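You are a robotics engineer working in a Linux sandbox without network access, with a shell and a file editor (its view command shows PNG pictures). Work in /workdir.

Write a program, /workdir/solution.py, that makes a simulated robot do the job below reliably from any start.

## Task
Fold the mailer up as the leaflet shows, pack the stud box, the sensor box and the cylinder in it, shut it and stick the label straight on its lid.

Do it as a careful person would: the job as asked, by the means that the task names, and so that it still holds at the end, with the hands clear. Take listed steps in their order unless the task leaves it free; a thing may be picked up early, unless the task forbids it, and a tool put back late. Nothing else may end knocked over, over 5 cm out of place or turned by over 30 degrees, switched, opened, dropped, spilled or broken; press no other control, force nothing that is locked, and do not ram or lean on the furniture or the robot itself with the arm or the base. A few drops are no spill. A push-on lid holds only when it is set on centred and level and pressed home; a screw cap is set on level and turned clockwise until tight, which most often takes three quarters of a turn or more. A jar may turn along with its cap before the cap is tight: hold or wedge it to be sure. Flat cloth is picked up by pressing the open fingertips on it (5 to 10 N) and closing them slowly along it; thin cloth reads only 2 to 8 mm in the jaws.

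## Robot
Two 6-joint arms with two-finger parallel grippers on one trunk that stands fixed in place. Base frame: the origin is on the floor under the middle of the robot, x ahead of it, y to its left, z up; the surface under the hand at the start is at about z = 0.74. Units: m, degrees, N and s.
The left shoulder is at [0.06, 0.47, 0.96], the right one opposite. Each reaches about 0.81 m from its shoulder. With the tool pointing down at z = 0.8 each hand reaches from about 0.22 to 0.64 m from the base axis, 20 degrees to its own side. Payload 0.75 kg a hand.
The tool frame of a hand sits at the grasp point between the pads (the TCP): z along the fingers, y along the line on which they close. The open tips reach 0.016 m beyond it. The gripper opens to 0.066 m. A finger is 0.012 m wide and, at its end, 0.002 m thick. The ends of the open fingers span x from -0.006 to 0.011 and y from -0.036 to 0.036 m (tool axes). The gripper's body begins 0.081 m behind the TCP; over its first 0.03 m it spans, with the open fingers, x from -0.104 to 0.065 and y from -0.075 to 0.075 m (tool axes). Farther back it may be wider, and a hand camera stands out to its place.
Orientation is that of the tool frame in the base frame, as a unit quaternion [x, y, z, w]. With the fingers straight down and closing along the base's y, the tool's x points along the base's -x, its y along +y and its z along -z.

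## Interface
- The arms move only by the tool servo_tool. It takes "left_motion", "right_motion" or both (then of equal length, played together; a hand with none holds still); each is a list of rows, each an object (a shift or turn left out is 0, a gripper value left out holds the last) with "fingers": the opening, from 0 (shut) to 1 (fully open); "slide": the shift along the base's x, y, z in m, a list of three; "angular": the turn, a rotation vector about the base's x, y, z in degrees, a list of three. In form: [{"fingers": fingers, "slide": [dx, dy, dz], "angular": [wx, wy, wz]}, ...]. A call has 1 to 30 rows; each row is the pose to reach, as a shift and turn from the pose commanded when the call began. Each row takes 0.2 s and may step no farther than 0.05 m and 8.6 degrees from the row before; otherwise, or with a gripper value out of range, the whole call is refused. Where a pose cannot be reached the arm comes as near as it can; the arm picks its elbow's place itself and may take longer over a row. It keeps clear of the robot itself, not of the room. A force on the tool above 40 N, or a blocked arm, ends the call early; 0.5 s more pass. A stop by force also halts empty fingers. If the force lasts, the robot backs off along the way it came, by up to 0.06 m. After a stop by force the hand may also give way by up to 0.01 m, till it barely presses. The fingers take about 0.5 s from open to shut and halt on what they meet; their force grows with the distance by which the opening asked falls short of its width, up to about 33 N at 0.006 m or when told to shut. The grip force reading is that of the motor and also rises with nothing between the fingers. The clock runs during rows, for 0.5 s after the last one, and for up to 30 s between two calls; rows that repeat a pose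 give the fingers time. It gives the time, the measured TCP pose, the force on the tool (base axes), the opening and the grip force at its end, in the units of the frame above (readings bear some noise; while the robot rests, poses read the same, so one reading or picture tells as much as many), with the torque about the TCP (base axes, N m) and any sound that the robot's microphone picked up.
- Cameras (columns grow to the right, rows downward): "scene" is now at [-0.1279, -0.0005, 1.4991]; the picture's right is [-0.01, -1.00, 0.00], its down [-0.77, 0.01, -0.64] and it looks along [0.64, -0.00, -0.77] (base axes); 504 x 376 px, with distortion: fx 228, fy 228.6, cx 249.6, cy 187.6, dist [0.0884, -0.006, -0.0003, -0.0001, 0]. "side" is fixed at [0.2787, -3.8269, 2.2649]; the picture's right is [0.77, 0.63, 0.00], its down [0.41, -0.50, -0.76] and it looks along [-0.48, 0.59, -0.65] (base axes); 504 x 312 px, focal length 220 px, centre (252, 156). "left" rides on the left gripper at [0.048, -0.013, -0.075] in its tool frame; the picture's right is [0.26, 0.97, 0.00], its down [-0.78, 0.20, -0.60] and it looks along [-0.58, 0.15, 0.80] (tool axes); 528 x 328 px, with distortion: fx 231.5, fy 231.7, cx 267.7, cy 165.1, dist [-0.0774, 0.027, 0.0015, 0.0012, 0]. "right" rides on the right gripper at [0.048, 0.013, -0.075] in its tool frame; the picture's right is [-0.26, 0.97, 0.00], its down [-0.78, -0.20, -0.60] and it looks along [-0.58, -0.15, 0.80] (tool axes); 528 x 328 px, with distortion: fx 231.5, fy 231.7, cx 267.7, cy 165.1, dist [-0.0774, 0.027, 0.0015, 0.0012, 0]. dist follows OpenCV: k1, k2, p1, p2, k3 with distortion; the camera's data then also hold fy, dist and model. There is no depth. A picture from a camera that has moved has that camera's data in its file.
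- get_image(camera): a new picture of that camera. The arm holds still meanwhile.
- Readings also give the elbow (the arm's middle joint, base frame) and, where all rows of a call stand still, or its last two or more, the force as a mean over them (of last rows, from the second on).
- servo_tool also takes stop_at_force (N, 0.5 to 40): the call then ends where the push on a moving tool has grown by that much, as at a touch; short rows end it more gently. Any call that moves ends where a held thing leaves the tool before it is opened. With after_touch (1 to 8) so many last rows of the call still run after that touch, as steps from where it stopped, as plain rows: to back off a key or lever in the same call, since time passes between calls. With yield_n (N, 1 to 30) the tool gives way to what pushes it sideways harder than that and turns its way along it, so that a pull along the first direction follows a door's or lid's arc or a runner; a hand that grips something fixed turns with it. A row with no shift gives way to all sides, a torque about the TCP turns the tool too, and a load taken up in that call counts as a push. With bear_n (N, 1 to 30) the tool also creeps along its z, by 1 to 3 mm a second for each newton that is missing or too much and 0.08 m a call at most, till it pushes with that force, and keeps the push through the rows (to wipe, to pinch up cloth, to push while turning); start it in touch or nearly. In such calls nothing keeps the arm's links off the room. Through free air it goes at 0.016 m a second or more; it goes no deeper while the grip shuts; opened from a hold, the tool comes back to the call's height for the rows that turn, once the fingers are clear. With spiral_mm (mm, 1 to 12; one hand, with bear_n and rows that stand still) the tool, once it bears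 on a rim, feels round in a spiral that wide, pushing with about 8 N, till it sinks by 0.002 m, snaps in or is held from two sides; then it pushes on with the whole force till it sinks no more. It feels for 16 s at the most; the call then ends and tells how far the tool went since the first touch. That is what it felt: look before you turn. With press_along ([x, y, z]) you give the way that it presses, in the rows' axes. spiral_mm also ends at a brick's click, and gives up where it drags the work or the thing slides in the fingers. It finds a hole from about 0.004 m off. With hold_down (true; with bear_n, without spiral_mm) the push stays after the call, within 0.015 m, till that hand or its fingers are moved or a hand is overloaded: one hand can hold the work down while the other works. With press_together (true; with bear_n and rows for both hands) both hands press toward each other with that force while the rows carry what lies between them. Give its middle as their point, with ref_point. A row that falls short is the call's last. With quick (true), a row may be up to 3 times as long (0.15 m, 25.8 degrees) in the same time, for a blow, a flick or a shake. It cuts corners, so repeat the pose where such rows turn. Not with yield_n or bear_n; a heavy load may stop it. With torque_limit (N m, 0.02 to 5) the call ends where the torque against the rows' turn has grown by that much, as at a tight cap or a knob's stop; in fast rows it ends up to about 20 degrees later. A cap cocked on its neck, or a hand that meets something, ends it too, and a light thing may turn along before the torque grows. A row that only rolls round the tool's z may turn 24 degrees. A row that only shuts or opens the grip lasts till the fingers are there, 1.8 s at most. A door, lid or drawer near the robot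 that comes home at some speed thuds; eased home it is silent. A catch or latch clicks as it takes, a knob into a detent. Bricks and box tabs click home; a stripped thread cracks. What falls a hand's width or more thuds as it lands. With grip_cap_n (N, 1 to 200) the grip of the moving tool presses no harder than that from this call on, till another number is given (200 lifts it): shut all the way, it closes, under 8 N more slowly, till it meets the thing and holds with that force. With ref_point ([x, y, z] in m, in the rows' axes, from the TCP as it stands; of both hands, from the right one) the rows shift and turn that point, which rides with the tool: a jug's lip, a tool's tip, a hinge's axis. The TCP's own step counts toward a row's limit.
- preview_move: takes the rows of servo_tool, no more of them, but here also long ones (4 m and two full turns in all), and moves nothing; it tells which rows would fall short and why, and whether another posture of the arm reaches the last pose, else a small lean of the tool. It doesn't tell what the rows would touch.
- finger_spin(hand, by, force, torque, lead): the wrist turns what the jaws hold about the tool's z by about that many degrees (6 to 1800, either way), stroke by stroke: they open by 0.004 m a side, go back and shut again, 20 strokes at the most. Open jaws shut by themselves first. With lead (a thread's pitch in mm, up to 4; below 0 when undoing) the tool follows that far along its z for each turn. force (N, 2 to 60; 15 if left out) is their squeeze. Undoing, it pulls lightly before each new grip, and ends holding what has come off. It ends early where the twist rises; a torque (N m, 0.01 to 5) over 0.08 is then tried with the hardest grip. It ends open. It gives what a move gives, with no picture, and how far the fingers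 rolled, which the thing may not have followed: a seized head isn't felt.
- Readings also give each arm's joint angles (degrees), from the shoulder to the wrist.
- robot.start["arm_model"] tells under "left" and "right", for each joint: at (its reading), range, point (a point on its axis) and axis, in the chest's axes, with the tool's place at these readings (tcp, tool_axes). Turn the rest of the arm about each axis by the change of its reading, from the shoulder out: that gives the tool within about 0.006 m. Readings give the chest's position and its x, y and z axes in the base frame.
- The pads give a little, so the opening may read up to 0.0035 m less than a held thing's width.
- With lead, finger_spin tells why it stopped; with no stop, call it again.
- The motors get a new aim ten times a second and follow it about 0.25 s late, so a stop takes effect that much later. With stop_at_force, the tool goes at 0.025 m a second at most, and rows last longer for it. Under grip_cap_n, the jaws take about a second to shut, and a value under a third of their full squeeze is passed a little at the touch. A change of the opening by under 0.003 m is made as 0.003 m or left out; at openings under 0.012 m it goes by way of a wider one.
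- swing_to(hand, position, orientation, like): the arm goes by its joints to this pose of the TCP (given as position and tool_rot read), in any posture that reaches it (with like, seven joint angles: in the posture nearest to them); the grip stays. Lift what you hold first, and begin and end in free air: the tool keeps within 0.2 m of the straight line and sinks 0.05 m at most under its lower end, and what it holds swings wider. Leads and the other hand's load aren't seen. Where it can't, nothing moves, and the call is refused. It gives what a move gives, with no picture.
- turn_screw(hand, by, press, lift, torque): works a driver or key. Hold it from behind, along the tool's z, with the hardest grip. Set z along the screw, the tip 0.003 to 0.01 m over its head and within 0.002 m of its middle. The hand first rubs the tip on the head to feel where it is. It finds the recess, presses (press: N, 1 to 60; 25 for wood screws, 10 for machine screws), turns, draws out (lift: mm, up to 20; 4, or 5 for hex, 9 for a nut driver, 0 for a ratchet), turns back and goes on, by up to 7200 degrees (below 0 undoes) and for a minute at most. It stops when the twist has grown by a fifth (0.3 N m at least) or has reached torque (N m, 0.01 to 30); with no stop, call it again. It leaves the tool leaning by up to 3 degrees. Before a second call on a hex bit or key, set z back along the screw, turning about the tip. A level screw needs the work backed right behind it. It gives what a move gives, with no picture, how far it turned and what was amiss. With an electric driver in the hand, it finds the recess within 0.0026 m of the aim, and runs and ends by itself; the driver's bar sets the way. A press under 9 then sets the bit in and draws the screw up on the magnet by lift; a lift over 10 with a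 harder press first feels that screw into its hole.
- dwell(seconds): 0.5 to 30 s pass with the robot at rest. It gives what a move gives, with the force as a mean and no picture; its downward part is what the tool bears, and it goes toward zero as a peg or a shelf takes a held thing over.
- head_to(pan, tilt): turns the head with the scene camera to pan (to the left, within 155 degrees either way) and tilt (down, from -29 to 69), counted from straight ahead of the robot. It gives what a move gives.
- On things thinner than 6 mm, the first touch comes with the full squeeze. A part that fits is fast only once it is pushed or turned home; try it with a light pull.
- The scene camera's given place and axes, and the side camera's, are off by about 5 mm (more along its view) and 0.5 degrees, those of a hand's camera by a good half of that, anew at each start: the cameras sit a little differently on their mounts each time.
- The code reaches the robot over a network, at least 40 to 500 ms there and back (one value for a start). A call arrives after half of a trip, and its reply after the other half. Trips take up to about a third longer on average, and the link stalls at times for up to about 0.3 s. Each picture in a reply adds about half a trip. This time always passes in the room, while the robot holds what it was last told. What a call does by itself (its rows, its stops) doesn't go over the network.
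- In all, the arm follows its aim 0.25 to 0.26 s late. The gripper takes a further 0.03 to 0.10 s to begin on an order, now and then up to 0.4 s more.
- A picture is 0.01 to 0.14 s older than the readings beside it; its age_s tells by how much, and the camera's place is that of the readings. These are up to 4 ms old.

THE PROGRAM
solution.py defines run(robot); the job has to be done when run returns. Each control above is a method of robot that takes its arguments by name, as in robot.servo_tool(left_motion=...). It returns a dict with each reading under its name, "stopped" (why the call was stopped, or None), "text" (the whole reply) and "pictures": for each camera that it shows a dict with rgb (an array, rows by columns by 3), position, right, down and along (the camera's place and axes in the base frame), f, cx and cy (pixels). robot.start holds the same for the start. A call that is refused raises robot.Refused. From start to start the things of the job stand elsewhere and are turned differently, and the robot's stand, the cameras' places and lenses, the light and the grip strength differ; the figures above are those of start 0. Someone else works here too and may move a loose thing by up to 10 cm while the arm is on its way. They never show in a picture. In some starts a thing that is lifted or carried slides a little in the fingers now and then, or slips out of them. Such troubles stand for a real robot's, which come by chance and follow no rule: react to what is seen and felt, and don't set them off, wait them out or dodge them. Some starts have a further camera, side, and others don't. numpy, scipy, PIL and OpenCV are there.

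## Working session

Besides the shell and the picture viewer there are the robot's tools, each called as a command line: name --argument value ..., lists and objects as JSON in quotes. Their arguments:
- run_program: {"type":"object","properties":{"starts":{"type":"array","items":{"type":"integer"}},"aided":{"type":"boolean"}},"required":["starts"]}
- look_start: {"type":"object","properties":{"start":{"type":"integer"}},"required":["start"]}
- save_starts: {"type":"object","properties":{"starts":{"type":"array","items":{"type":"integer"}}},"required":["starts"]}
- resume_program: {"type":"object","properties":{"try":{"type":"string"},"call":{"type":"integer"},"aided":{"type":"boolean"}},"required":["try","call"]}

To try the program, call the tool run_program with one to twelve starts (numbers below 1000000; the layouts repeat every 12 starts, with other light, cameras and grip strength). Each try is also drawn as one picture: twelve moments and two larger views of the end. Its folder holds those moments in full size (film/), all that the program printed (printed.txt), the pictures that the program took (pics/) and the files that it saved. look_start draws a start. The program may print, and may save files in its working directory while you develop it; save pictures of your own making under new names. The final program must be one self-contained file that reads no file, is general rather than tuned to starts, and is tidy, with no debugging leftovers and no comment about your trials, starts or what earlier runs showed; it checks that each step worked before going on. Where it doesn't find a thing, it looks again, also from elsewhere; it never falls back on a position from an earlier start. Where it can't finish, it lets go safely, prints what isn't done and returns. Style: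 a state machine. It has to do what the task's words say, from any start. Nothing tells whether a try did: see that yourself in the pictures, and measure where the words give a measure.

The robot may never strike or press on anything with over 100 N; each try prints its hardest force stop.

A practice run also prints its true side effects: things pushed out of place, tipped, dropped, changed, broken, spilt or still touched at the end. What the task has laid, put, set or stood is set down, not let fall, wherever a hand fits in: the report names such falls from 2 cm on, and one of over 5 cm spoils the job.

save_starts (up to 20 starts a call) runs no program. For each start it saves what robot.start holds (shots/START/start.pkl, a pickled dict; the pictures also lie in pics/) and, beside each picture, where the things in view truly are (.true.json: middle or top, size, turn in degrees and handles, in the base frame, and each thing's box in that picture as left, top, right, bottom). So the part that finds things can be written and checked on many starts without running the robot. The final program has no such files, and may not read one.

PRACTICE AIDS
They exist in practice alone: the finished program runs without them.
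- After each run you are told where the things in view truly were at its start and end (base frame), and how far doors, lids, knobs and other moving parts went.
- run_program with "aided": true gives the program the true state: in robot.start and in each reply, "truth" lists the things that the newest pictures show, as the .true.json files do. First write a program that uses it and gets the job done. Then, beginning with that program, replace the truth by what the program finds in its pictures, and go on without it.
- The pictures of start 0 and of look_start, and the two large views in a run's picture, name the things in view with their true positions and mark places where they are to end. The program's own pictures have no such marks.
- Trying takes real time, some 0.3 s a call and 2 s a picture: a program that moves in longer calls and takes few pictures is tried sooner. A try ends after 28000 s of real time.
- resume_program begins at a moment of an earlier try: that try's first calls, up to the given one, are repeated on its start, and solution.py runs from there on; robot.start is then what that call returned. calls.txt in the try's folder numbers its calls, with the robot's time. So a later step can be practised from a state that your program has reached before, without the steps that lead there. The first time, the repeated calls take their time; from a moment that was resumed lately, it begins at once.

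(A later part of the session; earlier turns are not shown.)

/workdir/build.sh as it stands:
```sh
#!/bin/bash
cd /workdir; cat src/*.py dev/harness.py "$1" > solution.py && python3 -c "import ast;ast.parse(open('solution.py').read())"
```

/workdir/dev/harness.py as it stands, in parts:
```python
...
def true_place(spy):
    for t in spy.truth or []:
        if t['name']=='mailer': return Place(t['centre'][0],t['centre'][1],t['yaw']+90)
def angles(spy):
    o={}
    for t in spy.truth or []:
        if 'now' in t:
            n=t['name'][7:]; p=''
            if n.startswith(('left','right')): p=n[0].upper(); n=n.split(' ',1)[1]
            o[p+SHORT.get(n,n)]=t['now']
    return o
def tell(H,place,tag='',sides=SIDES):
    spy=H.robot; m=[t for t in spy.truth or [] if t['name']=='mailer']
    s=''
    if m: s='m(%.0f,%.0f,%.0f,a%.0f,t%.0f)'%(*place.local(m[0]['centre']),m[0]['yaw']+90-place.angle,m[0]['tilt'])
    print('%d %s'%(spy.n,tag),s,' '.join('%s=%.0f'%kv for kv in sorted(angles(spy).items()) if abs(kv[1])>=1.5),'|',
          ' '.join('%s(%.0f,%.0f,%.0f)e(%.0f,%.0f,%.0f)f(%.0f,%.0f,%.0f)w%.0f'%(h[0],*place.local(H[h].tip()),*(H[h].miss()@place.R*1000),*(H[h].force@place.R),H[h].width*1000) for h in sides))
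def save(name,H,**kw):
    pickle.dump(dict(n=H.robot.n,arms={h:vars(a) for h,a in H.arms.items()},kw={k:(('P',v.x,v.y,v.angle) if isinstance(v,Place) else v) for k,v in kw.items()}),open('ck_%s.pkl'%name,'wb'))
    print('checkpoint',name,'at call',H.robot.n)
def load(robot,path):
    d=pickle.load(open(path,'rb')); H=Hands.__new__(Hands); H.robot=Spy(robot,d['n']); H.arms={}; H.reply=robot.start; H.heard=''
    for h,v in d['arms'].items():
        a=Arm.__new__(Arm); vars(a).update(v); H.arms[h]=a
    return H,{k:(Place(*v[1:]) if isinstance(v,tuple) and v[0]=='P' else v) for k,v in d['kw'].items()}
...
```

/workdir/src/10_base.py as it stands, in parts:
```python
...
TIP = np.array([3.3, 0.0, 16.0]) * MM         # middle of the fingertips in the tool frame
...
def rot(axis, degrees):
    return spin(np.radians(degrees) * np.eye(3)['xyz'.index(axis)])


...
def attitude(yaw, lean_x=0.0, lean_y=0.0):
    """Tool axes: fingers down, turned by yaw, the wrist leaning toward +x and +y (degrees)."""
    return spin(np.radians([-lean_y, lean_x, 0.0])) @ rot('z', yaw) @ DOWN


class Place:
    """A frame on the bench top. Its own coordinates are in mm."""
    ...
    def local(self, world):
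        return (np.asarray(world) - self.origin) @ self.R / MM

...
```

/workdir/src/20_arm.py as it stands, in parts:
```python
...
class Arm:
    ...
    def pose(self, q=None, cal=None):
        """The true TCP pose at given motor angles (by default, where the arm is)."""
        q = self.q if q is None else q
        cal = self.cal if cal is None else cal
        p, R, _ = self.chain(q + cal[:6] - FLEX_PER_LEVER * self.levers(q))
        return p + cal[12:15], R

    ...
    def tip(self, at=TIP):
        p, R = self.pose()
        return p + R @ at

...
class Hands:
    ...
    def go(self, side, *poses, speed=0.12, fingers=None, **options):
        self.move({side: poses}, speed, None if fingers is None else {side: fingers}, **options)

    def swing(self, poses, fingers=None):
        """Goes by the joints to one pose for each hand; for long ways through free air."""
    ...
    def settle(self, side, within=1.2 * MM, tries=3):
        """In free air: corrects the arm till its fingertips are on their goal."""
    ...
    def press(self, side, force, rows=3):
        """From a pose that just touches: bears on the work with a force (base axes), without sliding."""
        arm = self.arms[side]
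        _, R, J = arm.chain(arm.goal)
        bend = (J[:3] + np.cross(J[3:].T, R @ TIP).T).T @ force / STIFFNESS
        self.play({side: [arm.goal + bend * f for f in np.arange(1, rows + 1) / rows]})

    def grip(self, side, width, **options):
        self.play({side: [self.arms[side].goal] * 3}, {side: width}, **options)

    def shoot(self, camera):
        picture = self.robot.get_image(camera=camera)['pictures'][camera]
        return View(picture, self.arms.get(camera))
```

View /workdir/pics/lay.png

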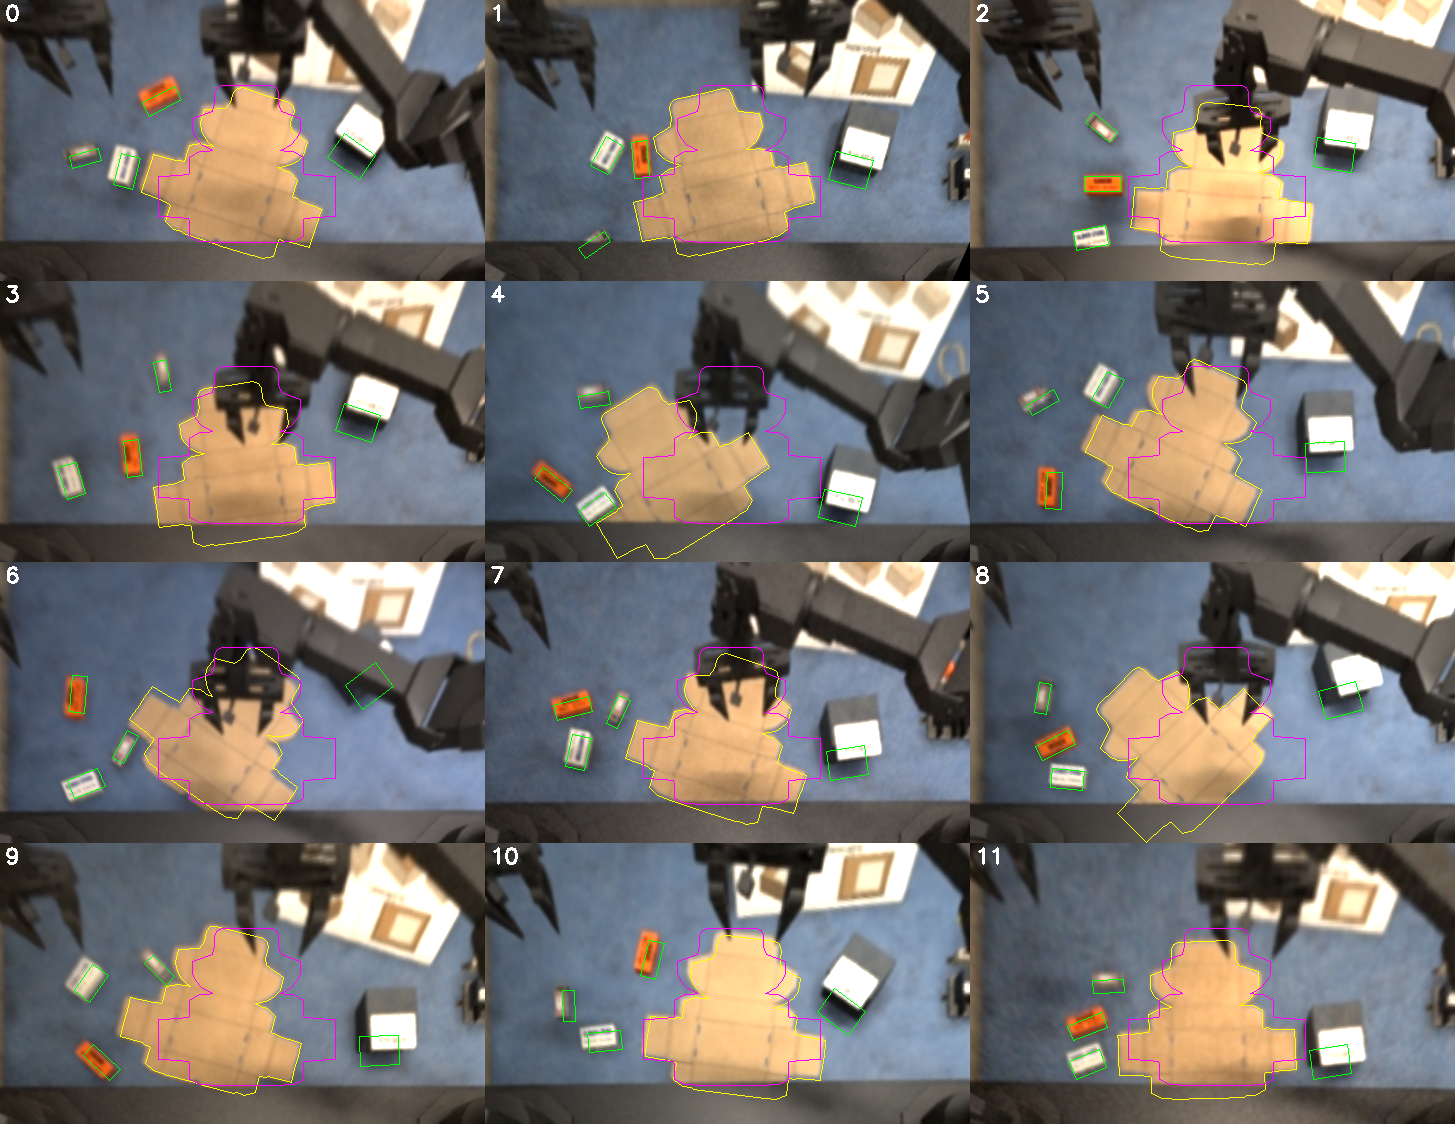

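```bash
cd /workdir && cat > dev/e3.py <<'E'
def run(robot):
    H,d=load(robot,'/workdir/runs/006_start2/ck_cal.pkl'); P=d['P']
    A=attitude(90,0,-20)
    H.swing({'right':P.pose([0,-50,50],A)},{'right':0.06}); H.go('right',P.pose([0,-50,10],A)); H.settle('right')
    H.go('right',P.pose([0,-50,0],A),speed=.03)
    P0=P; P=Place(.355,.05,10)
    H.go('right',P.pose([0,-50,0],A),speed=.05); tell(H,P,'drag',['right'])
    H.go('right',P.pose([0,-50,30],A),speed=.05); P=true_place(H.robot); print(P)
    A=attitude(0,0,-25)@rot('z',-90); A=attitude(90,20,-20)
    H.go('right',P.pose([35,-30,30],A),fingers=0); H.go('right',P.pose([35,-30,10],A));H.settle('right'); H.go('right',P.pose([35,-30,4],A),speed=.03)
    H.press('right',np.array([0,0,-8.])); P=true_place(H.robot)
    B=attitude(-90,-6,15); at=TIP+[0,-.03,0]
    Y=-20
    def L(pts,tag='',sp=.04):
        H.go('left',*[P.pose([-y,Y,z],B,at) for y,z in pts],speed=sp); p=P.local(H['left'].tip(at))
        if tag: tell(H,P,'%s %.0f,%.1f '%(tag,*pts[-1])+str(p)+' F%.0f'%np.linalg.norm(H['right'].force)+str(H['left'].force@P.R),[])
        return p
    def arc(y0,r,a): return (y0+r*np.cos(np.radians(a)),1.5+r*np.sin(np.radians(a)))
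    h=56.5; e=119.5
    H.swing({'left':P.pose([-135,Y,50],B,at)},{'left':.06})
    L([(e+14,10)]); H.settle('left'); zc=L([(e+14,-1)],'touch')[2]
    L([(e+18,8)]); z=zc+1
    p=L([(e+10,z)]); z+=zc+1-p[2]
    p=L([(e+4,z)],'near'); z+=0.5*(zc+1-p[2])
    L([(e-8,z)],'in')
    L([arc(h,53,6),arc(h,53,14)],'a14')
    L([arc(h,53,a) for a in range(20,61,5)],'a60')
    L([arc(h,80,55),arc(h,80,10)],'off')
    save('a',H,P=P)
    H.grip('left',0); at=TIP; B=attitude(-90,-10,20); Y=30
    L([(135,12)]); 
    L([arc(h,55,a) for a in range(10,71,10)],'70',.08); L([arc(h,55,a) for a in (50,30,20)],' back',.08)
    for a in (90,110,130,150,165):
        L([arc(h,50,b) for b in range(max(30,a-80),a+1,5)],'push%d'%a,.08)
        L([arc(h,50,b) for b in range(a,a//2-26,-5)],'  back',.08)
    H.shoot('scene')
E
./build.sh dev/e3.py
```

```text
(no output)
```

resume_program --try "006_start2" --call 25 --aided true

```text
start 2: the program crashed; ended at 87 s after 14 calls; force stops 0; side effects: spares box is still touched; picture: runs/012_start2/film.png
truly, at the start (base frame, m): mailer middle [0.291, 0.009, 0.741], turned -95.0 degrees; stud box middle [0.233, 0.347, 0.749], turned -79.0 degrees; mailer inside top [0.295, 0.008, 0.743], turned -95.0 degrees; sensor box middle [0.373, 0.317, 0.748], turned -90.0 degrees; cylinder middle [0.52, 0.319, 0.748], turned 50.0 degrees; label middle [0.449, -0.286, 0.815], turned -99.0 degrees; mailer back wall middle [0.379, 0.0, 0.741], turned to -0.0 degrees (shut 90.0, open 0.0); mailer right outer wall middle [0.279, -0.121, 0.741], turned to -0.0 degrees (shut 90.0, open 0.0); mailer front wall middle [0.204, 0.017, 0.741], turned to 0.0 degrees (shut 90.0, open 0.0); mailer right back ear middle [0.366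, -0.119, 0.741], turned to 0.0 degrees (shut 90.0, open 0.0); mailer right wall top middle [0.276, -0.155, 0.741], turned to 0.0 degrees (shut 90.0, open 0.0); mailer right inner wall middle [0.272, -0.189, 0.741], turned to 0.0 degrees (shut 90.0, open 0.0); mailer left outer wall middle [0.303, 0.138, 0.741], turned to -0.0 degrees (shut 90.0, open 0.0); mailer lid middle [0.465, -0.008, 0.741], turned to -0.0 degrees (shut 90.0, open 0.0); mailer left back ear middle [0.389, 0.12, 0.741], turned to 0.0 degrees (shut 90.0, open 0.0); mailer left front ear middle [0.216, 0.136, 0.741], turned to -0.0 degrees (shut 90.0, open 0.0)
truly, at the end (base frame, m): mailer middle [0.348, 0.043, 0.741], turned -90.0 degrees; stud box middle [0.233, 0.347, 0.749], turned -79.0 degrees; mailer inside top [0.352, 0.043, 0.743], turned -90.0 degrees; sensor box middle [0.375, 0.325, 0.748], turned -90.0 degrees; cylinder middle [0.52, 0.319, 0.748], turned 50.0 degrees; label middle [0.449, -0.286, 0.815], turned -99.0 degrees; mailer back wall middle [0.436, 0.044, 0.741], turned to 0.0 degrees (shut 90.0, open 0.0); mailer front wall middle [0.26, 0.042, 0.742], turned to 0.1 degrees (shut 90.0, open 0.0); mailer right back ear middle [0.435, -0.076, 0.742], turned to 0.0 degrees (shut 90.0, open 0.0); mailer right outer wall middle [0.349, -0.087, 0.742], turned to 0.1 degrees (shut 90.0, open 0.0); mailer right front ear middle [0.262, -0.078, 0.742], turned to 0.0 degrees (shut 90.0, open 0.0); mailer lid middle [0.522, 0.044, 0.742], turned to -0.0 degrees (shut 90.0, open 0.0); mailer right wall top middle [0.349, -0.122, 0.742], turned to 0.0 degrees (shut 90.0, open 0.0); mailer left front ear middle [0.26, 0.162, 0.742], turned to 0.0 degrees (shut 90.0, open 0.0);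 mailer right lid wing middle [0.524, -0.066, 0.742], turned to 0.0 degrees (shut 90.0, open 0.0); mailer left outer wall middle [0.347, 0.173, 0.742], turned to 0.3 degrees (shut 90.0, open 0.0)
truly, parts that move: mailer back wall turns from 90 (shut) to 0 (open) degrees: -0 at the start, -0 to -0 on the way, 0 at the end; mailer right outer wall turns from 90 (shut) to 0 (open) degrees: -0 at the start, -0 to 0.1 on the way, 0.1 at the end; mailer front wall turns from 90 (shut) to 0 (open) degrees: 0 at the start, 0 to 0.1 on the way, 0.1 at the end; mailer right back ear turns from 90 (shut) to 0 (open) degrees: 0 at the start, 0 to 0 on the way, 0 at the end; mailer right wall top turns from 90 (shut) to 0 (open) degrees: 0 at the start, 0 to 0 on the way, 0 at the end; mailer right inner wall turns from 90 (shut) to 0 (open) degrees: 0 at the start, 0 to 0 on the way, 0 at the end; mailer left outer wall turns from 90 (shut) to 0 (open) degrees: -0 at the start, -0 to 0.5 on the way, 0.3 at the end; mailer lid turns from 90 (shut) to 0 (open) degrees: -0 at the start, -0 to -0 on the way, -0 at the end
29 drag m(-9,-4,1,a-10,t0)  | r(1,-49,6)e(1,1,6)f(-7,-5,7)w60
(0.3470, 0.0440, 0.0)
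   [39] left hand out of reach, approached as far as the arm can: row 2 (row 2: the arm would meet the robot's body; short by 0.004 m and 0.0 degrees)
Traceback (most recent call last):
  File "solution.py", line 641, in run
    L([(e+14,10)]); H.settle('left'); zc=L([(e+14,-1)],'touch')[2]
    ~^^^^^^^^^^^^^
  File "solution.py", line 635, in L
    H.go('left',*[P.pose([-y,Y,z],B,at) for y,z in pts],speed=sp); p=P.local(H['left'].tip(at))
    ~~~~^^^^^^^^^^^^^^^^^^^^^^^^^^^^^^^^^^^^^^^^^^^^^^^^^^^^^^^^^
  File "solution.py", line 276, in go
    self.move({side: poses}, speed, None if fingers is None else {side: fingers}, **options)
    ~~~~~~~~~^^^^^^^^^^^^^^^^^^^^^^^^^^^^^^^^^^^^^^^^^^^^^^^^^^^^^^^^^^^^^^^^^^^^^^^^^^^^^^^
  File "solution.py", line 239, in move
    self.play({side: self.trace(side, poses, speed) for side, poses in paths.items()}, fingers, **options)
    ~~~~~~~~~^^^^^^^^^^^^^^^^^^^^^^^^^^^^^^^^^^^^^^^^^^^^^^^^^^^^^^^^^^^^^^^^^^^^^^^^^^^^^^^^^^^^^^^^^^^^^
  File "solution.py", line 273, in play
    raise Trouble('a move was cut short: %s' % (self.reply['stopped'] or self.reply['text']))
<run_path>.Trouble: a move was cut short: time_s: 86.9
left_position: [0.2389, 0.0208, 0.801]
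left_tool_rot: [0.712, 0.686, -0.049, 0.143]
left_contact_force: [0.9, -1.8, 1.1]
left_ft_torque: [0.14, 0.03, 0.0]
left_grip_width: 0.06
left_finger_force: 0.1
left_joint angles: [68.8, 29.7, 0.0, 102.0, -2.2, 31.1, -21.7]
left_elbow: [0.132, 0.283, 1.1911]
left hand out of reach, approached as far as the arm can: row 2 (row 2: the arm would meet the robot's body; short by 0.004 m and 0.0 degrees)
right_position: [0.3892, 0.0163, 0.7657]
right_tool_rot: [-0.676, 0.694, 0.248, 0.008]
right_contact_force: [-1.5, 7.3, 17.1]
right_ft_torque: [0.06, 0.22, -0.02]
right_grip_width: 0.0
right_finger_force: 22.8
right_joint angles: [46.5, 61.9, 0.0, 49.3, 30.7, 69.7, -53.2]
right_elbow: [0.2611, -0.2578, 1.0489]
left joints allow a turn about the tool's z of: [0.0, 0.0]
chest position: [-0.0001, 0.0002, 0.9601]
chest axes: [[1.0, 0.0, 0.0003], [0.0, 1.0, -0.0001], [-0.0003, 0.0001, 1.0]]
head pan, tilt: [-0.1, 62.2]
```

```bash
cd /workdir && cat > dev/e3.py <<'E'
def run(robot):
    H,d=load(robot,'/workdir/runs/011_start2/ck_a.pkl'); P=true_place(H.robot)
    B=attitude(0,0,45); at=TIP+[0,.02,0]
    def L(pts,tag='',sp=.08):
        H.go('left',*[P.pose([0,y,z],B,at) for y,z in pts],speed=sp); p=P.local(H['left'].tip(at))
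        if tag: tell(H,P,'%s '%(tag)+str(p)+' F%.0f'%np.linalg.norm(H['right'].force)+str(H['left'].force@P.R),[])
    def arc(r,a): return (98.2+r*np.cos(np.radians(a)),1.5+r*np.sin(np.radians(a)))
    L([(260,30)]);L([(240,5),(215,5)]); L([arc(105,b) for b in range(5,91,5)],'push'); L([arc(105,b) for b in range(85,19,-5)],'back')
    H.grip('left',0); at=TIP; B=attitude(0,0,48); L([arc(105,15)]); L([arc(52,30)],'in')
    for a in (90,105,120,135,150,165):
        B=attitude(0,0,min(48,150-a))
        L([arc(52,b) for b in range(max(35,a-60),a+1,5)],'push%d'%a)
        if a==120: H.robot.dwell(seconds=30); tell(H,P,'dwell',[])
        B=attitude(0,0,48)
        L([arc(52,b) for b in range(a-10,a//2-21,-5)],'  back')
    H.shoot('scene')
E
./build.sh dev/e3.py
```

```text
(no output)
```

resume_program --try "011_start2" --call 68 --aided true

```text
start 2: the program crashed; ended at 162 s after 7 calls; force stops 1, the hardest at 40 N; side effects: spares box left inner is still touched; picture: runs/013_start2/film.png
truly, at the start (base frame, m): mailer middle [0.291, 0.009, 0.741], turned -95.0 degrees; stud box middle [0.233, 0.347, 0.749], turned -79.0 degrees; mailer inside top [0.295, 0.008, 0.743], turned -95.0 degrees; sensor box middle [0.373, 0.317, 0.748], turned -90.0 degrees; cylinder middle [0.52, 0.319, 0.748], turned 50.0 degrees; label middle [0.449, -0.286, 0.815], turned -99.0 degrees; mailer back wall middle [0.379, 0.0, 0.741], turned to -0.0 degrees (shut 90.0, open 0.0); mailer right outer wall middle [0.279, -0.121, 0.741], turned to -0.0 degrees (shut 90.0, open 0.0); mailer front wall middle [0.204, 0.017, 0.741], turned to 0.0 degrees (shut 90.0, open 0.0); mailer right back ear middle [0.366, -0.119, 0.741], turned to 0.0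 degrees (shut 90.0, open 0.0); mailer right wall top middle [0.276, -0.155, 0.741], turned to 0.0 degrees (shut 90.0, open 0.0); mailer right inner wall middle [0.272, -0.189, 0.741], turned to 0.0 degrees (shut 90.0, open 0.0); mailer left outer wall middle [0.303, 0.138, 0.741], turned to -0.0 degrees (shut 90.0, open 0.0); mailer lid middle [0.465, -0.008, 0.741], turned to -0.0 degrees (shut 90.0, open 0.0); mailer left back ear middle [0.389, 0.12, 0.741], turned to 0.0 degrees (shut 90.0, open 0.0); mailer left front ear middle [0.216, 0.136, 0.741], turned to -0.0 degrees (shut 90.0, open 0.0)
truly, at the end (base frame, m): mailer middle [0.297, -0.02, 0.742], turned -95.0 degrees; stud box middle [0.233, 0.347, 0.749], turned -79.0 degrees; mailer inside top [0.301, -0.02, 0.743], turned -95.0 degrees; sensor box middle [0.373, 0.317, 0.748], turned -90.0 degrees; cylinder middle [0.52, 0.319, 0.748], turned 50.0 degrees; label middle [0.449, -0.286, 0.815], turned -99.0 degrees; mailer left inner wall middle [0.313, 0.171, 0.765], turned to 28.6 degrees (shut 90.0, open 0.0); mailer left wall top middle [0.311, 0.145, 0.744], turned to 12.4 degrees (shut 90.0, open 0.0); mailer left outer wall middle [0.308, 0.11, 0.742], turned to 1.2 degrees (shut 90.0, open 0.0); mailer front wall middle [0.21, -0.012, 0.742], turned to 0.4 degrees (shut 90.0, open 0.0); mailer back wall middle [0.385, -0.027, 0.742], turned to 0.0 degrees (shut 90.0, open 0.0); mailer right outer wall middle [0.286, -0.149, 0.742], turned to 0.2 degrees (shut 90.0, open 0.0); mailer left back ear middle [0.393, 0.093, 0.742], turned to 0.5 degrees (shut 90.0, open 0.0); mailer right front ear middle [0.201, -0.132, 0.742], turned to 0.6 degrees (shut 90.0, open 0.0); mailer left front ear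 middle [0.221, 0.107, 0.742], turned to 0.5 degrees (shut 90.0, open 0.0); mailer right back ear middle [0.373, -0.146, 0.742], turned to 0.6 degrees (shut 90.0, open 0.0)
truly, parts that move: mailer back wall turns from 90 (shut) to 0 (open) degrees: -0 at the start, -0 to 0.1 on the way, 0 at the end; mailer right outer wall turns from 90 (shut) to 0 (open) degrees: -0 at the start, -0 to 0.2 on the way, 0.2 at the end; mailer front wall turns from 90 (shut) to 0 (open) degrees: 0 at the start, 0 to 0.4 on the way, 0.4 at the end; mailer right back ear turns from 90 (shut) to 0 (open) degrees: 0 at the start, 0 to 0.6 on the way, 0.6 at the end; mailer right wall top turns from 90 (shut) to 0 (open) degrees: 0 at the start, 0 to 0 on the way, -0 at the end; mailer right inner wall turns from 90 (shut) to 0 (open) degrees: 0 at the start, 0 to 0 on the way, -0 at the end; mailer left outer wall turns from 90 (shut) to 0 (open) degrees: -0 at the start, -0 to 76.1 on the way, 1.2 at the end; mailer lid turns from 90 (shut) to 0 (open) degrees: -0 at the start, -0 to -0 on the way, 0 at the end
71 push [ -1.7  99.  106.7] F12[-4.2  3.6  1.7] m(0,0,1,a0,t0) Li=23 Lo=76 Lt=12 | 
72 back [ -1.4 197.1  37.1] F13[ 0.6 -0.7  1.9] m(0,0,1,a0,t0) Li=15 Lo=33 Lt=6 | 
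   [75] stops so far: 1, the hardest at 40 N
   [75] stopped in row 5 (right hand): the force on the tool passed its limit at 40 N (the readings are from after the stop); the commanded pose is now the measured one
Traceback (most recent call last):
  File "solution.py", line 629, in run
    H.grip('left',0); at=TIP; B=attitude(0,0,48); L([arc(105,15)]); L([arc(52,30)],'in')
                                                                    ~^^^^^^^^^^^^^^^^^^^
  File "solution.py", line 625, in L
    H.go('left',*[P.pose([0,y,z],B,at) for y,z in pts],speed=sp); p=P.local(H['left'].tip(at))
    ~~~~^^^^^^^^^^^^^^^^^^^^^^^^^^^^^^^^^^^^^^^^^^^^^^^^^^^^^^^^
  File "solution.py", line 276, in go
    self.move({side: poses}, speed, None if fingers is None else {side: fingers}, **options)
    ~~~~~~~~~^^^^^^^^^^^^^^^^^^^^^^^^^^^^^^^^^^^^^^^^^^^^^^^^^^^^^^^^^^^^^^^^^^^^^^^^^^^^^^^
  File "solution.py", line 239, in move
    self.play({side: self.trace(side, poses, speed) for side, poses in paths.items()}, fingers, **options)
    ~~~~~~~~~^^^^^^^^^^^^^^^^^^^^^^^^^^^^^^^^^^^^^^^^^^^^^^^^^^^^^^^^^^^^^^^^^^^^^^^^^^^^^^^^^^^^^^^^^^^^^
  File "solution.py", line 273, in play
    raise Trouble('a move was cut short: %s' % (self.reply['stopped'] or self.reply['text']))
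<run_path>.Trouble: a move was cut short: stopped in row 5 (right hand): the force on the tool passed its limit at 40 N (the readings are from after the stop); the commanded pose is now the measured one
```

```bash
cd /workdir && cat > dev/e3.py <<'E'
def run(robot):
    H,d=load(robot,'/workdir/runs/006_start2/ck_cal.pkl'); P=d['P']
    A=attitude(90,0,-20)
    H.swing({'right':P.pose([75,-40,50],A)},{'right':0.04}); H.go('right',P.pose([75,-40,10],A)); H.settle('right')
    H.go('right',P.pose([75,-40,4],A),speed=.03)
    H.press('right',np.array([0,0,-6.])); P=true_place(H.robot)
    B=attitude(0,0,12); at=TIP+[0,.02,0]
    def L(pts,tag='',sp=.05,X=84):
        H.go('left',*[P.pose([X,y,z],B,at) for y,z in pts],speed=sp); p=P.local(H['left'].tip(at))
        if tag:
            if 'Lbe' not in angles(H.robot): H.shoot('left')
            tell(H,P,'%s '%(tag)+str(p)+' F%.0f'%np.linalg.norm(H['right'].force)+str(H['left'].force@P.R),[])
        return p
    def arc(r,a): return (95+r*np.cos(np.radians(a)),1.5+r*np.sin(np.radians(a)))
    e=147.5
    H.swing({'left':P.pose([84,e+15,50],B,at)},{'left':.04})
    L([(e+14,10)]); H.settle('left'); zc=L([(e+14,-2)])[2]
    L([(e+18,8)]); z=zc+1
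    p=L([(e+10,z)]); z+=zc+1-p[2]
    p=L([(e+4,z)]); z+=0.5*(zc+1-p[2])
    L([(e-7,z)])
    L([arc(44,a) for a in range(6,76,6)],'a72')
    L([arc(70,70),arc(70,10)],'off')
    H.grip('left',0); at=TIP; B=attitude(0,0,45); L([arc(60,12)]); L([arc(42,15)])
    save('a',H,P=P)
    for a in (90,120,120,140,160,172):
        B=attitude(0,0,min(45,150-a))
        L([arc(42,b) for b in range(max(20,a-90),a+1,5)],'push%d'%a,.08)
        if a==140: H.robot.dwell(seconds=30); tell(H,P,'dwell',[])
        B=attitude(0,0,45)
        L([arc(42,b) for b in range(a-10,a//2-26,-5)],'  back',.08)
    H.robot.dwell(seconds=30); tell(H,P,'dwell',[])
    B=attitude(0,0,0)
    L([arc(75,50),arc(75,135),arc(42,135)])
    for a in (60,30):
        L([arc(42,b) for b in range(130,a-1,-5)],'rev%d'%a,.08); L([arc(42,b) for b in range(a,131,5)],'  back',.08)
E
./build.sh dev/e3.py
```

```text
(no output)
```

resume_program --try "006_start2" --call 25 --aided true

```text
start 2: the program crashed; ended at 177 s after 29 calls; force stops 0; side effects: spares box is still touched; spares box back is still touched; picture: runs/014_start2/film.png
truly, at the start (base frame, m): mailer middle [0.291, 0.009, 0.741], turned -95.0 degrees; stud box middle [0.233, 0.347, 0.749], turned -79.0 degrees; mailer inside top [0.295, 0.008, 0.743], turned -95.0 degrees; sensor box middle [0.373, 0.317, 0.748], turned -90.0 degrees; cylinder middle [0.52, 0.319, 0.748], turned 50.0 degrees; label middle [0.449, -0.286, 0.815], turned -99.0 degrees; mailer back wall middle [0.379, 0.0, 0.741], turned to -0.0 degrees (shut 90.0, open 0.0); mailer right outer wall middle [0.279, -0.121, 0.741], turned to -0.0 degrees (shut 90.0, open 0.0); mailer front wall middle [0.204, 0.017, 0.741], turned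 to 0.0 degrees (shut 90.0, open 0.0); mailer right back ear middle [0.366, -0.119, 0.741], turned to 0.0 degrees (shut 90.0, open 0.0); mailer right wall top middle [0.276, -0.155, 0.741], turned to 0.0 degrees (shut 90.0, open 0.0); mailer right inner wall middle [0.272, -0.189, 0.741], turned to 0.0 degrees (shut 90.0, open 0.0); mailer left outer wall middle [0.303, 0.138, 0.741], turned to -0.0 degrees (shut 90.0, open 0.0); mailer lid middle [0.465, -0.008, 0.741], turned to -0.0 degrees (shut 90.0, open 0.0); mailer left back ear middle [0.389, 0.12, 0.741], turned to 0.0 degrees (shut 90.0, open 0.0); mailer left front ear middle [0.216, 0.136, 0.741], turned to -0.0 degrees (shut 90.0, open 0.0)
truly, at the end (base frame, m): mailer middle [0.294, 0.003, 0.742], turned -96.0 degrees; stud box middle [0.233, 0.347, 0.749], turned -79.0 degrees; mailer inside top [0.298, 0.003, 0.743], turned -96.0 degrees; sensor box middle [0.373, 0.317, 0.748], turned -90.0 degrees; cylinder middle [0.52, 0.319, 0.748], turned 50.0 degrees; label middle [0.449, -0.286, 0.815], turned -99.0 degrees; mailer back wall middle [0.381, -0.006, 0.741], turned to 0.0 degrees (shut 90.0, open 0.0); mailer left back ear middle [0.393, 0.113, 0.745], turned to 7.5 degrees (shut 90.0, open 0.0); mailer right back ear middle [0.367, -0.125, 0.742], turned to 0.1 degrees (shut 90.0, open 0.0); mailer left lid wing middle [0.48, 0.094, 0.742], turned to 0.1 degrees (shut 90.0, open 0.0); mailer lid middle [0.467, -0.016, 0.742], turned to 0.0 degrees (shut 90.0, open 0.0); mailer left outer wall middle [0.308, 0.133, 0.742], turned to 0.1 degrees (shut 90.0, open 0.0); mailer right outer wall middle [0.279, -0.126, 0.742], turned to 0.0 degrees (shut 90.0, open 0.0); mailer right lid wing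 middle [0.455, -0.125, 0.742], turned to 0.1 degrees (shut 90.0, open 0.0); mailer left wall top middle [0.312, 0.167, 0.742], turned to -0.0 degrees (shut 90.0, open 0.0); mailer right wall top middle [0.276, -0.16, 0.742], turned to -0.0 degrees (shut 90.0, open 0.0)
truly, parts that move: mailer back wall turns from 90 (shut) to 0 (open) degrees: -0 at the start, -0 to -0 on the way, 0 at the end; mailer right outer wall turns from 90 (shut) to 0 (open) degrees: -0 at the start, -0 to -0 on the way, 0 at the end; mailer front wall turns from 90 (shut) to 0 (open) degrees: 0 at the start, 0 to 0 on the way, 0 at the end; mailer right back ear turns from 90 (shut) to 0 (open) degrees: 0 at the start, 0 to 0.1 on the way, 0.1 at the end; mailer right wall top turns from 90 (shut) to 0 (open) degrees: 0 at the start, 0 to 0 on the way, -0 at the end; mailer right inner wall turns from 90 (shut) to 0 (open) degrees: 0 at the start, 0 to 0 on the way, -0 at the end; mailer left outer wall turns from 90 (shut) to 0 (open) degrees: -0 at the start, -0 to 0.1 on the way, 0.1 at the end; mailer lid turns from 90 (shut) to 0 (open) degrees: -0 at the start, -0 to -0 on the way, 0 at the end
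 left hand out of reach, approached as far as the arm can: row 27 (row 27: the arm would meet the other arm; short by 0.004 m and 0.0 degrees)
   [54] the left wrist leant on something, up to 9 N
Traceback (most recent call last):
  File "solution.py", line 648, in run
    L([arc(42,b) for b in range(max(20,a-90),a+1,5)],'push%d'%a,.08)
    ~^^^^^^^^^^^^^^^^^^^^^^^^^^^^^^^^^^^^^^^^^^^^^^^^^^^^^^^^^^^^^^^
  File "solution.py", line 629, in L
    H.go('left',*[P.pose([X,y,z],B,at) for y,z in pts],speed=sp); p=P.local(H['left'].tip(at))
    ~~~~^^^^^^^^^^^^^^^^^^^^^^^^^^^^^^^^^^^^^^^^^^^^^^^^^^^^^^^^
  File "solution.py", line 276, in go
    self.move({side: poses}, speed, None if fingers is None else {side: fingers}, **options)
    ~~~~~~~~~^^^^^^^^^^^^^^^^^^^^^^^^^^^^^^^^^^^^^^^^^^^^^^^^^^^^^^^^^^^^^^^^^^^^^^^^^^^^^^^
  File "solution.py", line 239, in move
    self.play({side: self.trace(side, poses, speed) for side, poses in paths.items()}, fingers, **options)
    ~~~~~~~~~^^^^^^^^^^^^^^^^^^^^^^^^^^^^^^^^^^^^^^^^^^^^^^^^^^^^^^^^^^^^^^^^^^^^^^^^^^^^^^^^^^^^^^^^^^^^^
  File "solution.py", line 273, in play
    raise Trouble('a move was cut short: %s' % (self.reply['stopped'] or self.reply['text']))
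<run_path>.Trouble: a move was cut short: time_s: 176.8
left_position: [0.3883, 0.0528, 0.7851]
left_tool_rot: [0.051, 0.995, 0.086, 0.031]
left_contact_force: [-5.0, 7.6, 0.8]
left_ft_torque: [-0.07, -0.08, -0.05]
left_grip_width: 0.0
left_finger_force: 25.7
left_joint angles: [55.1, 52.0, 0.0, 60.9, -9.1, 73.1, 52.3]
left_elbow: [0.2159, 0.246, 1.098]
left hand out of reach, approached as far as the arm can: row 27 (row 27: the arm would meet the other arm; short by 0.004 m and 0.0 degrees)
right_position: [0.3679, -0.0457, 0.7638]
right_tool_rot: [-0.636, 0.75, 0.129, 0.127]
right_contact_force: [0.2, -1.5, 14.2]
right_ft_torque: [0.28, 0.38, -0.09]
right_grip_width: 0.04
right_finger_force: 0.1
right_joint angles: [49.4, 40.6, 0.0, 90.9, 22.5, 33.5, -48.4]
right_elbow: [0.2159, -0.287, 1.1489]
left joints allow a turn about the tool's z of: [60.0, -120.0]
the left wrist leant on something, up to 9 N
chest position: [-0.0001, 0.0002, 0.9601]
chest axes: [[1.0, 0.0, 0.0002], [0.0, 1.0, -0.0001], [-0.0002, 0.0001, 1.0]]
head pan, tilt: [-0.1, 62.2]
```

```bash
cd /workdir && head -30 runs/014_start2/printed.txt | cut -c1-200; sed -i 's/self.reply\[.stopped.\] or self.reply\[.text.\]))/self.reply["stopped"] or "out of reach"))/' src/20_arm.py; grep -n "cut short" src/20_arm.py
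```

```text
40 a72 [ 84.  110.   43.2] F13[-4.7  4.5  1.1] m(0,-1,2,a-1,t0) Lbe=8 | 
41 off [ 83.7 164.1  14. ] F13[ 1.5 -1.   1.3] m(0,-1,2,a-1,t0) Lbe=8 | 
checkpoint a at call 44
45 push90 [83.3 95.9 43.2] F14[-3.6  1.9  1.7] m(0,-1,2,a-1,t0) Lbe=8 | 
46   back [ 83.6 135.7  15.3] F13[ 1.6 -0.8  1.9] m(0,-1,2,a-1,t0) Lbe=8 | 
47 push120 [82.4 74.7 37.1] F13[-4.3  3.   2.4] m(0,-1,2,a-1,t0) Lbe=8 | 
48   back [ 83.7 130.1  24.2] F13[ 1.5 -1.1  1.4] m(0,-1,2,a-1,t0) Lbe=8 | 
49 push120 [83.8 75.  37.7] F12[-3.8  3.6  1.4] m(0,-1,2,a-1,t0) Lbe=8 | 
50   back [ 83.9 130.6  24.8] F13[ 0.8 -0.7  1.4] m(0,-1,2,a-1,t0) Lbe=8 | 
51 push140 [92.5 74.3 32.1] F19[-6.3 19.   7.8] m(2,-3,2,a-1,t0) Lbe=8 | 
52 dwell m(3,-5,2,a-1,t0) Lbe=8 | 
53   back [ 84.6 125.5  30.3] F16[ 1.4 -0.6  1.1] m(3,-5,2,a-1,t0) Lbe=8 | 
   [54] left hand out of reach, approached as far as the arm can: row 27 (row 27: the arm would meet the other arm; short by 0.004 m and 0.0 degrees)
   [54] the left wrist leant on something, up to 9 N
Traceback (most recent call last):
  File "solution.py", line 648, in run
    L([arc(42,b) for b in range(max(20,a-90),a+1,5)],'push%d'%a,.08)
    ~^^^^^^^^^^^^^^^^^^^^^^^^^^^^^^^^^^^^^^^^^^^^^^^^^^^^^^^^^^^^^^^
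  File "solution.py", line 629, in L
    H.go('left',*[P.pose([X,y,z],B,at) for y,z in pts],speed=sp); p=P.local(H['left'].tip(at))
    ~~~~^^^^^^^^^^^^^^^^^^^^^^^^^^^^^^^^^^^^^^^^^^^^^^^^^^^^^^^^
  File "solution.py", line 276, in go
    self.move({side: poses}, speed, None if fingers is None else {side: fingers}, **options)
    ~~~~~~~~~^^^^^^^^^^^^^^^^^^^^^^^^^^^^^^^^^^^^^^^^^^^^^^^^^^^^^^^^^^^^^^^^^^^^^^^^^^^^^^^
  File "solution.py", line 239, in move
    self.play({side: self.trace(side, poses, speed) for side, poses in paths.items()}, fingers, **options)
205:                raise Trouble('a move was cut short: %s' % (self.reply["stopped"] or "out of reach"))
```

```bash
cd /workdir && cat > dev/e3.py <<'E'
def run(robot):
    H,d=load(robot,'/workdir/runs/006_start2/ck_cal.pkl'); P=d['P']
    A=attitude(90,0,-25)
    H.swing({'right':P.pose([80,-75,50],A)},{'right':0.04}); H.go('right',P.pose([80,-75,10],A)); H.settle('right')
    H.go('right',P.pose([80,-75,4],A),speed=.03)
    H.press('right',np.array([0,0,-6.])); P=true_place(H.robot)
    B=attitude(0,0,12); at=TIP+[0,.02,0]
    def L(pts,tag='',sp=.05,X=84):
        H.go('left',*[P.pose([X,y,z],B,at) for y,z in pts],speed=sp); p=P.local(H['left'].tip(at))
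        if tag:
            if 'Lbe' not in angles(H.robot): H.shoot('left')
            tell(H,P,'%s %.0f,%.1f'%(tag,*pts[-1])+str(p)+' F%.0f'%np.linalg.norm(H['right'].force)+str(H['left'].force@P.R),[])
        return p
    def arc(r,a): return (95+r*np.cos(np.radians(a)),1.5+r*np.sin(np.radians(a)))
    e=147.5
    H.swing({'left':P.pose([84,e+15,50],B,at)},{'left':.04})
    L([(e+14,10)]); H.settle('left'); zc=L([(e+14,-2)])[2]
    L([(e+18,8)]); z=zc+.7
    p=L([(e+10,z)]); z+=zc+.7-p[2]
    p=L([(e+4,z)],'near'); z+=0.5*(zc+.7-p[2]); H.shoot('left')
    p=L([(e-5,z)],'in'); H.shoot('left')
    p=L([(e-10,z)],'in'); H.shoot('left'); r=p[1]-95-7
    for a in (12,24,36,48,60,72): L([arc(r,a-6),arc(r,a)],'a%d'%a)
    L([arc(70,70),arc(70,10)],'off')
    if angles(H.robot)['Lbe']<15: return
    H.grip('left',0); at=TIP; B=attitude(0,0,45); L([arc(60,12)]); L([arc(42,15)])
    save('a',H,P=P)
    for a in (90,120,120,140,160,172):
        B=attitude(0,0,max(15,min(45,150-a)))
        L([arc(42,b) for b in range(max(20,a-90),a+1,5)],'push%d'%a,.08)
        if a==140: H.robot.dwell(seconds=30); tell(H,P,'dwell',[])
        B=attitude(0,0,45)
        L([arc(42,b) for b in range(a-10,a//2-26,-5)],'  back',.08)
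    H.robot.dwell(seconds=30); tell(H,P,'dwell',[])
    B=attitude(0,0,5)
    L([arc(75,50),arc(75,125),arc(42,125)])
    for a in (60,30):
        L([arc(42,b) for b in range(120,a-1,-5)],'rev%d'%a,.08); L([arc(42,b) for b in range(a,121,5)],'  back',.08)
E
./build.sh dev/e3.py
```

```text
(no output)
```

resume_program --try "006_start2" --call 25 --aided true

```text
start 2: the program ran to its end; ended at 262 s after 49 calls; force stops 0; side effects: spares box back is still touched; picture: runs/015_start2/film.png
truly, at the start (base frame, m): mailer middle [0.291, 0.009, 0.741], turned -95.0 degrees; stud box middle [0.233, 0.347, 0.749], turned -79.0 degrees; mailer inside top [0.295, 0.008, 0.743], turned -95.0 degrees; sensor box middle [0.373, 0.317, 0.748], turned -90.0 degrees; cylinder middle [0.52, 0.319, 0.748], turned 50.0 degrees; label middle [0.449, -0.286, 0.815], turned -99.0 degrees; mailer back wall middle [0.379, 0.0, 0.741], turned to -0.0 degrees (shut 90.0, open 0.0); mailer right outer wall middle [0.279, -0.121, 0.741], turned to -0.0 degrees (shut 90.0, open 0.0); mailer front wall middle [0.204, 0.017, 0.741], turned to 0.0 degrees (shut 90.0, open 0.0); mailer right back ear middle [0.366, -0.119, 0.741], turned to 0.0 degrees (shut 90.0, open 0.0); mailer right wall top middle [0.276, -0.155, 0.741], turned to 0.0 degrees (shut 90.0, open 0.0); mailer right inner wall middle [0.272, -0.189, 0.741], turned to 0.0 degrees (shut 90.0, open 0.0); mailer left outer wall middle [0.303, 0.138, 0.741], turned to -0.0 degrees (shut 90.0, open 0.0); mailer lid middle [0.465, -0.008, 0.741], turned to -0.0 degrees (shut 90.0, open 0.0); mailer left back ear middle [0.389, 0.12, 0.741], turned to 0.0 degrees (shut 90.0, open 0.0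); mailer left front ear middle [0.216, 0.136, 0.741], turned to -0.0 degrees (shut 90.0, open 0.0)
truly, at the end (base frame, m): mailer middle [0.293, 0.006, 0.742], turned -97.0 degrees; stud box middle [0.233, 0.347, 0.749], turned -79.0 degrees; mailer inside top [0.297, 0.005, 0.743], turned -97.0 degrees; sensor box middle [0.373, 0.317, 0.748], turned -90.0 degrees; cylinder middle [0.52, 0.319, 0.748], turned 50.0 degrees; label middle [0.449, -0.286, 0.815], turned -99.0 degrees; mailer left back ear middle [0.392, 0.105, 0.761], turned to 52.4 degrees (shut 90.0, open 0.0); mailer right back ear middle [0.365, -0.123, 0.742], turned to 0.1 degrees (shut 90.0, open 0.0); mailer back wall middle [0.38, -0.004, 0.741], turned to 0.0 degrees (shut 90.0, open 0.0); mailer right outer wall middle [0.278, -0.123, 0.742], turned to 0.0 degrees (shut 90.0, open 0.0); mailer right lid wing middle [0.454, -0.124, 0.742], turned to 0.1 degrees (shut 90.0, open 0.0); mailer left lid wing middle [0.479, 0.095, 0.742], turned to 0.1 degrees (shut 90.0, open 0.0); mailer left outer wall middle [0.308, 0.135, 0.742], turned to -0.0 degrees (shut 90.0, open 0.0); mailer lid middle [0.466, -0.014, 0.741], turned to 0.0 degrees (shut 90.0, open 0.0); mailer right wall top middle [0.274, -0.158, 0.742], turned to -0.0 degrees (shut 90.0, open 0.0); mailer left wall top middle [0.312, 0.17, 0.742], turned to -0.0 degrees (shut 90.0, open 0.0)
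truly, parts that move: mailer back wall turns from 90 (shut) to 0 (open) degrees: -0 at the start, -0 to -0 on the way, 0 at the end; mailer right outer wall turns from 90 (shut) to 0 (open) degrees: -0 at the start, -0 to -0 on the way, 0 at the end; mailer front wall turns from 90 (shut) to 0 (open) degrees: 0 at the start, 0 to 0 on the way, -0 at the end; mailer right back ear turns from 90 (shut) to 0 (open) degrees: 0 at the start, 0 to 0.1 on the way, 0.1 at the end; mailer right wall top turns from 90 (shut) to 0 (open) degrees: 0 at the start, 0 to 0 on the way, -0 at the end; mailer right inner wall turns from 90 (shut) to 0 (open) degrees: 0 at the start, 0 to 0 on the way, -0 at the end; mailer left outer wall turns from 90 (shut) to 0 (open) degrees: -0 at the start, -0 to -0 on the way, -0 at the end; mailer lid turns from 90 (shut) to 0 (open) degrees: -0 at the start, -0 to -0 on the way, 0 at the end
40 near 152,1.2[ 81.7 152.8   0.2] F12[-4.5  4.2  2.3] m(-1,-1,2,a0,t0)  | 
42 in 142,1.4[ 81.3 144.    0.5] F12[-5.   4.1  1.9] m(-1,-1,2,a0,t0)  | 
44 in 138,1.4[ 82.4 143.2   0.1] F13[-5.1  8.   5.3] m(0,-1,2,a0,t0)  | 
46 a12 135,10.1[ 82.7 142.7   4.1] F14[-0.9  6.3 -2.8] m(0,-1,2,a0,t0) Lbe=4 | 
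47 a24 133,18.2[ 83.1 141.2  13. ] F14[-1.7  7.2 -2.9] m(0,-2,2,a-1,t0) Lbe=14 | 
48 a36 128,25.7[ 84.1 137.8  21.5] F15[-2.2  8.8 -0.6] m(0,-2,2,a-1,t0) Lbe=24 | 
49 a48 123,32.1[ 85.6 132.3  30.7] F15[-3.2 10.   1.1] m(1,-2,2,a-1,t0) Lbe=35 | 
50 a60 116,37.1[ 86.9 126.6  36.9] F15[-5.7 12.4  7.1] m(1,-2,2,a-1,t0) Lbe=44 | 
51 a72 108,40.6[ 87.5 117.8  43.9] F15[-8.6 15.5 13.2] m(2,-2,2,a-2,t0) Lbe=56 | 
52 off 164,13.7[ 83.2 163.5  12.4] F14[ 1.8 -1.3  1.8] m(2,-2,2,a-2,t0) Lbe=25 | 
checkpoint a at call 55
56 push90 95,43.5[84.1 96.4 41.5] F12[-3.3  3.2  2.8] m(2,-2,2,a-2,t0) Lbe=84 | 
57   back 134,15.9[ 83.1 134.9  14.6] F12[ 0.9 -0.5  0.6] m(2,-2,2,a-2,t0) Lbe=42 | 
58 push120 74,37.9[83.6 75.1 36.4] F13[-3.8  4.1  3.1] m(2,-2,2,a-2,t0) Lbe=115 | 
59   back 129,25.6[ 82.8 129.7  23.8] F13[ 1.1 -0.2  2. ] m(2,-2,2,a-2,t0) Lbe=60 | 
60 push120 74,37.9[82.9 76.3 36.3] F14[-3.8  3.4  1.9] m(2,-2,2,a-2,t0) Lbe=114 | 
61   back 129,25.6[ 83.7 130.4  24.9] F13[ 0.9 -2.1  1.3] m(2,-2,2,a-2,t0) Lbe=62 | 
62 push140 63,28.5[82.7 63.3 28.1] F12[-4.5  4.4  2.3] m(2,-2,2,a-2,t0) Lbe=136 | 
63 dwell m(2,-2,2,a-2,t0) Lbe=141 | 
64   back 125,31.2[ 82.7 125.3  30.5] F13[ 1.5 -0.9  1.1] m(2,-2,2,a-2,t0) Lbe=84 | 
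65 push160 56,15.9[82.1 55.8 15.5] F13[-4.1  4.1  3.1] m(2,-2,2,a-2,t0) Lbe=159 | 
66   back 119,35.9[ 82.7 119.1  35.2] F13[ 0.5 -1.1  2.1] m(2,-2,2,a-2,t0) Lbe=90 | 
67 push172 53,7.3[82.9 53.5  7.9] F13[-4.4  5.1  3.8] m(2,-2,2,a-2,t0) Lbe=172 | 
68   back 115,38.6[ 83.9 115.8  38.1] F13[ 1.6 -1.1  0.1] m(2,-2,2,a-2,t0) Lbe=97 | 
69 dwell m(2,-2,2,a-2,t0) Lbe=97 | 
71 rev60 116,37.9[ 82.4 115.5  37. ] F14[ 1.6 -2.4 -1.4] m(2,-2,2,a-2,t0) Lbe=50 | 
72   back 74,37.9[82.2 74.8 36.2] F12[-5.   4.6  1.2] m(2,-2,2,a-2,t0) Lbe=76 | 
73 rev30 131,22.5[ 83.2 131.9  21.1] F13[ 0.9 -0.7  0.6] m(2,-2,2,a-2,t0) Lbe=22 | 
74   back 74,37.9[82.4 74.6 36.6] F13[-4.9  4.6  0.7] m(2,-2,2,a-2,t0) Lbe=52 |
```

```bash
cd /workdir
ls runs/015_start2/pics/*.png; python3 - <<'E'
import cv2,glob,numpy as np
f=sorted(glob.glob('/workdir/runs/015_start2/pics/*left.png'))[-3:]
ims=[cv2.imread(x) for x in f]
cv2.imwrite('/workdir/pics/m.png',np.hstack([cv2.resize(ims[0],None,fx=1,fy=1)[:320]]+[cv2.resize(i[120:200,280:360],None,fx=4,fy=4,interpolation=cv2.INTER_CUBIC) for i in ims]))
E
```

```text
runs/015_start2/pics/033_scene.png
runs/015_start2/pics/053_left.png
runs/015_start2/pics/056_left.png
runs/015_start2/pics/058_left.png
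```

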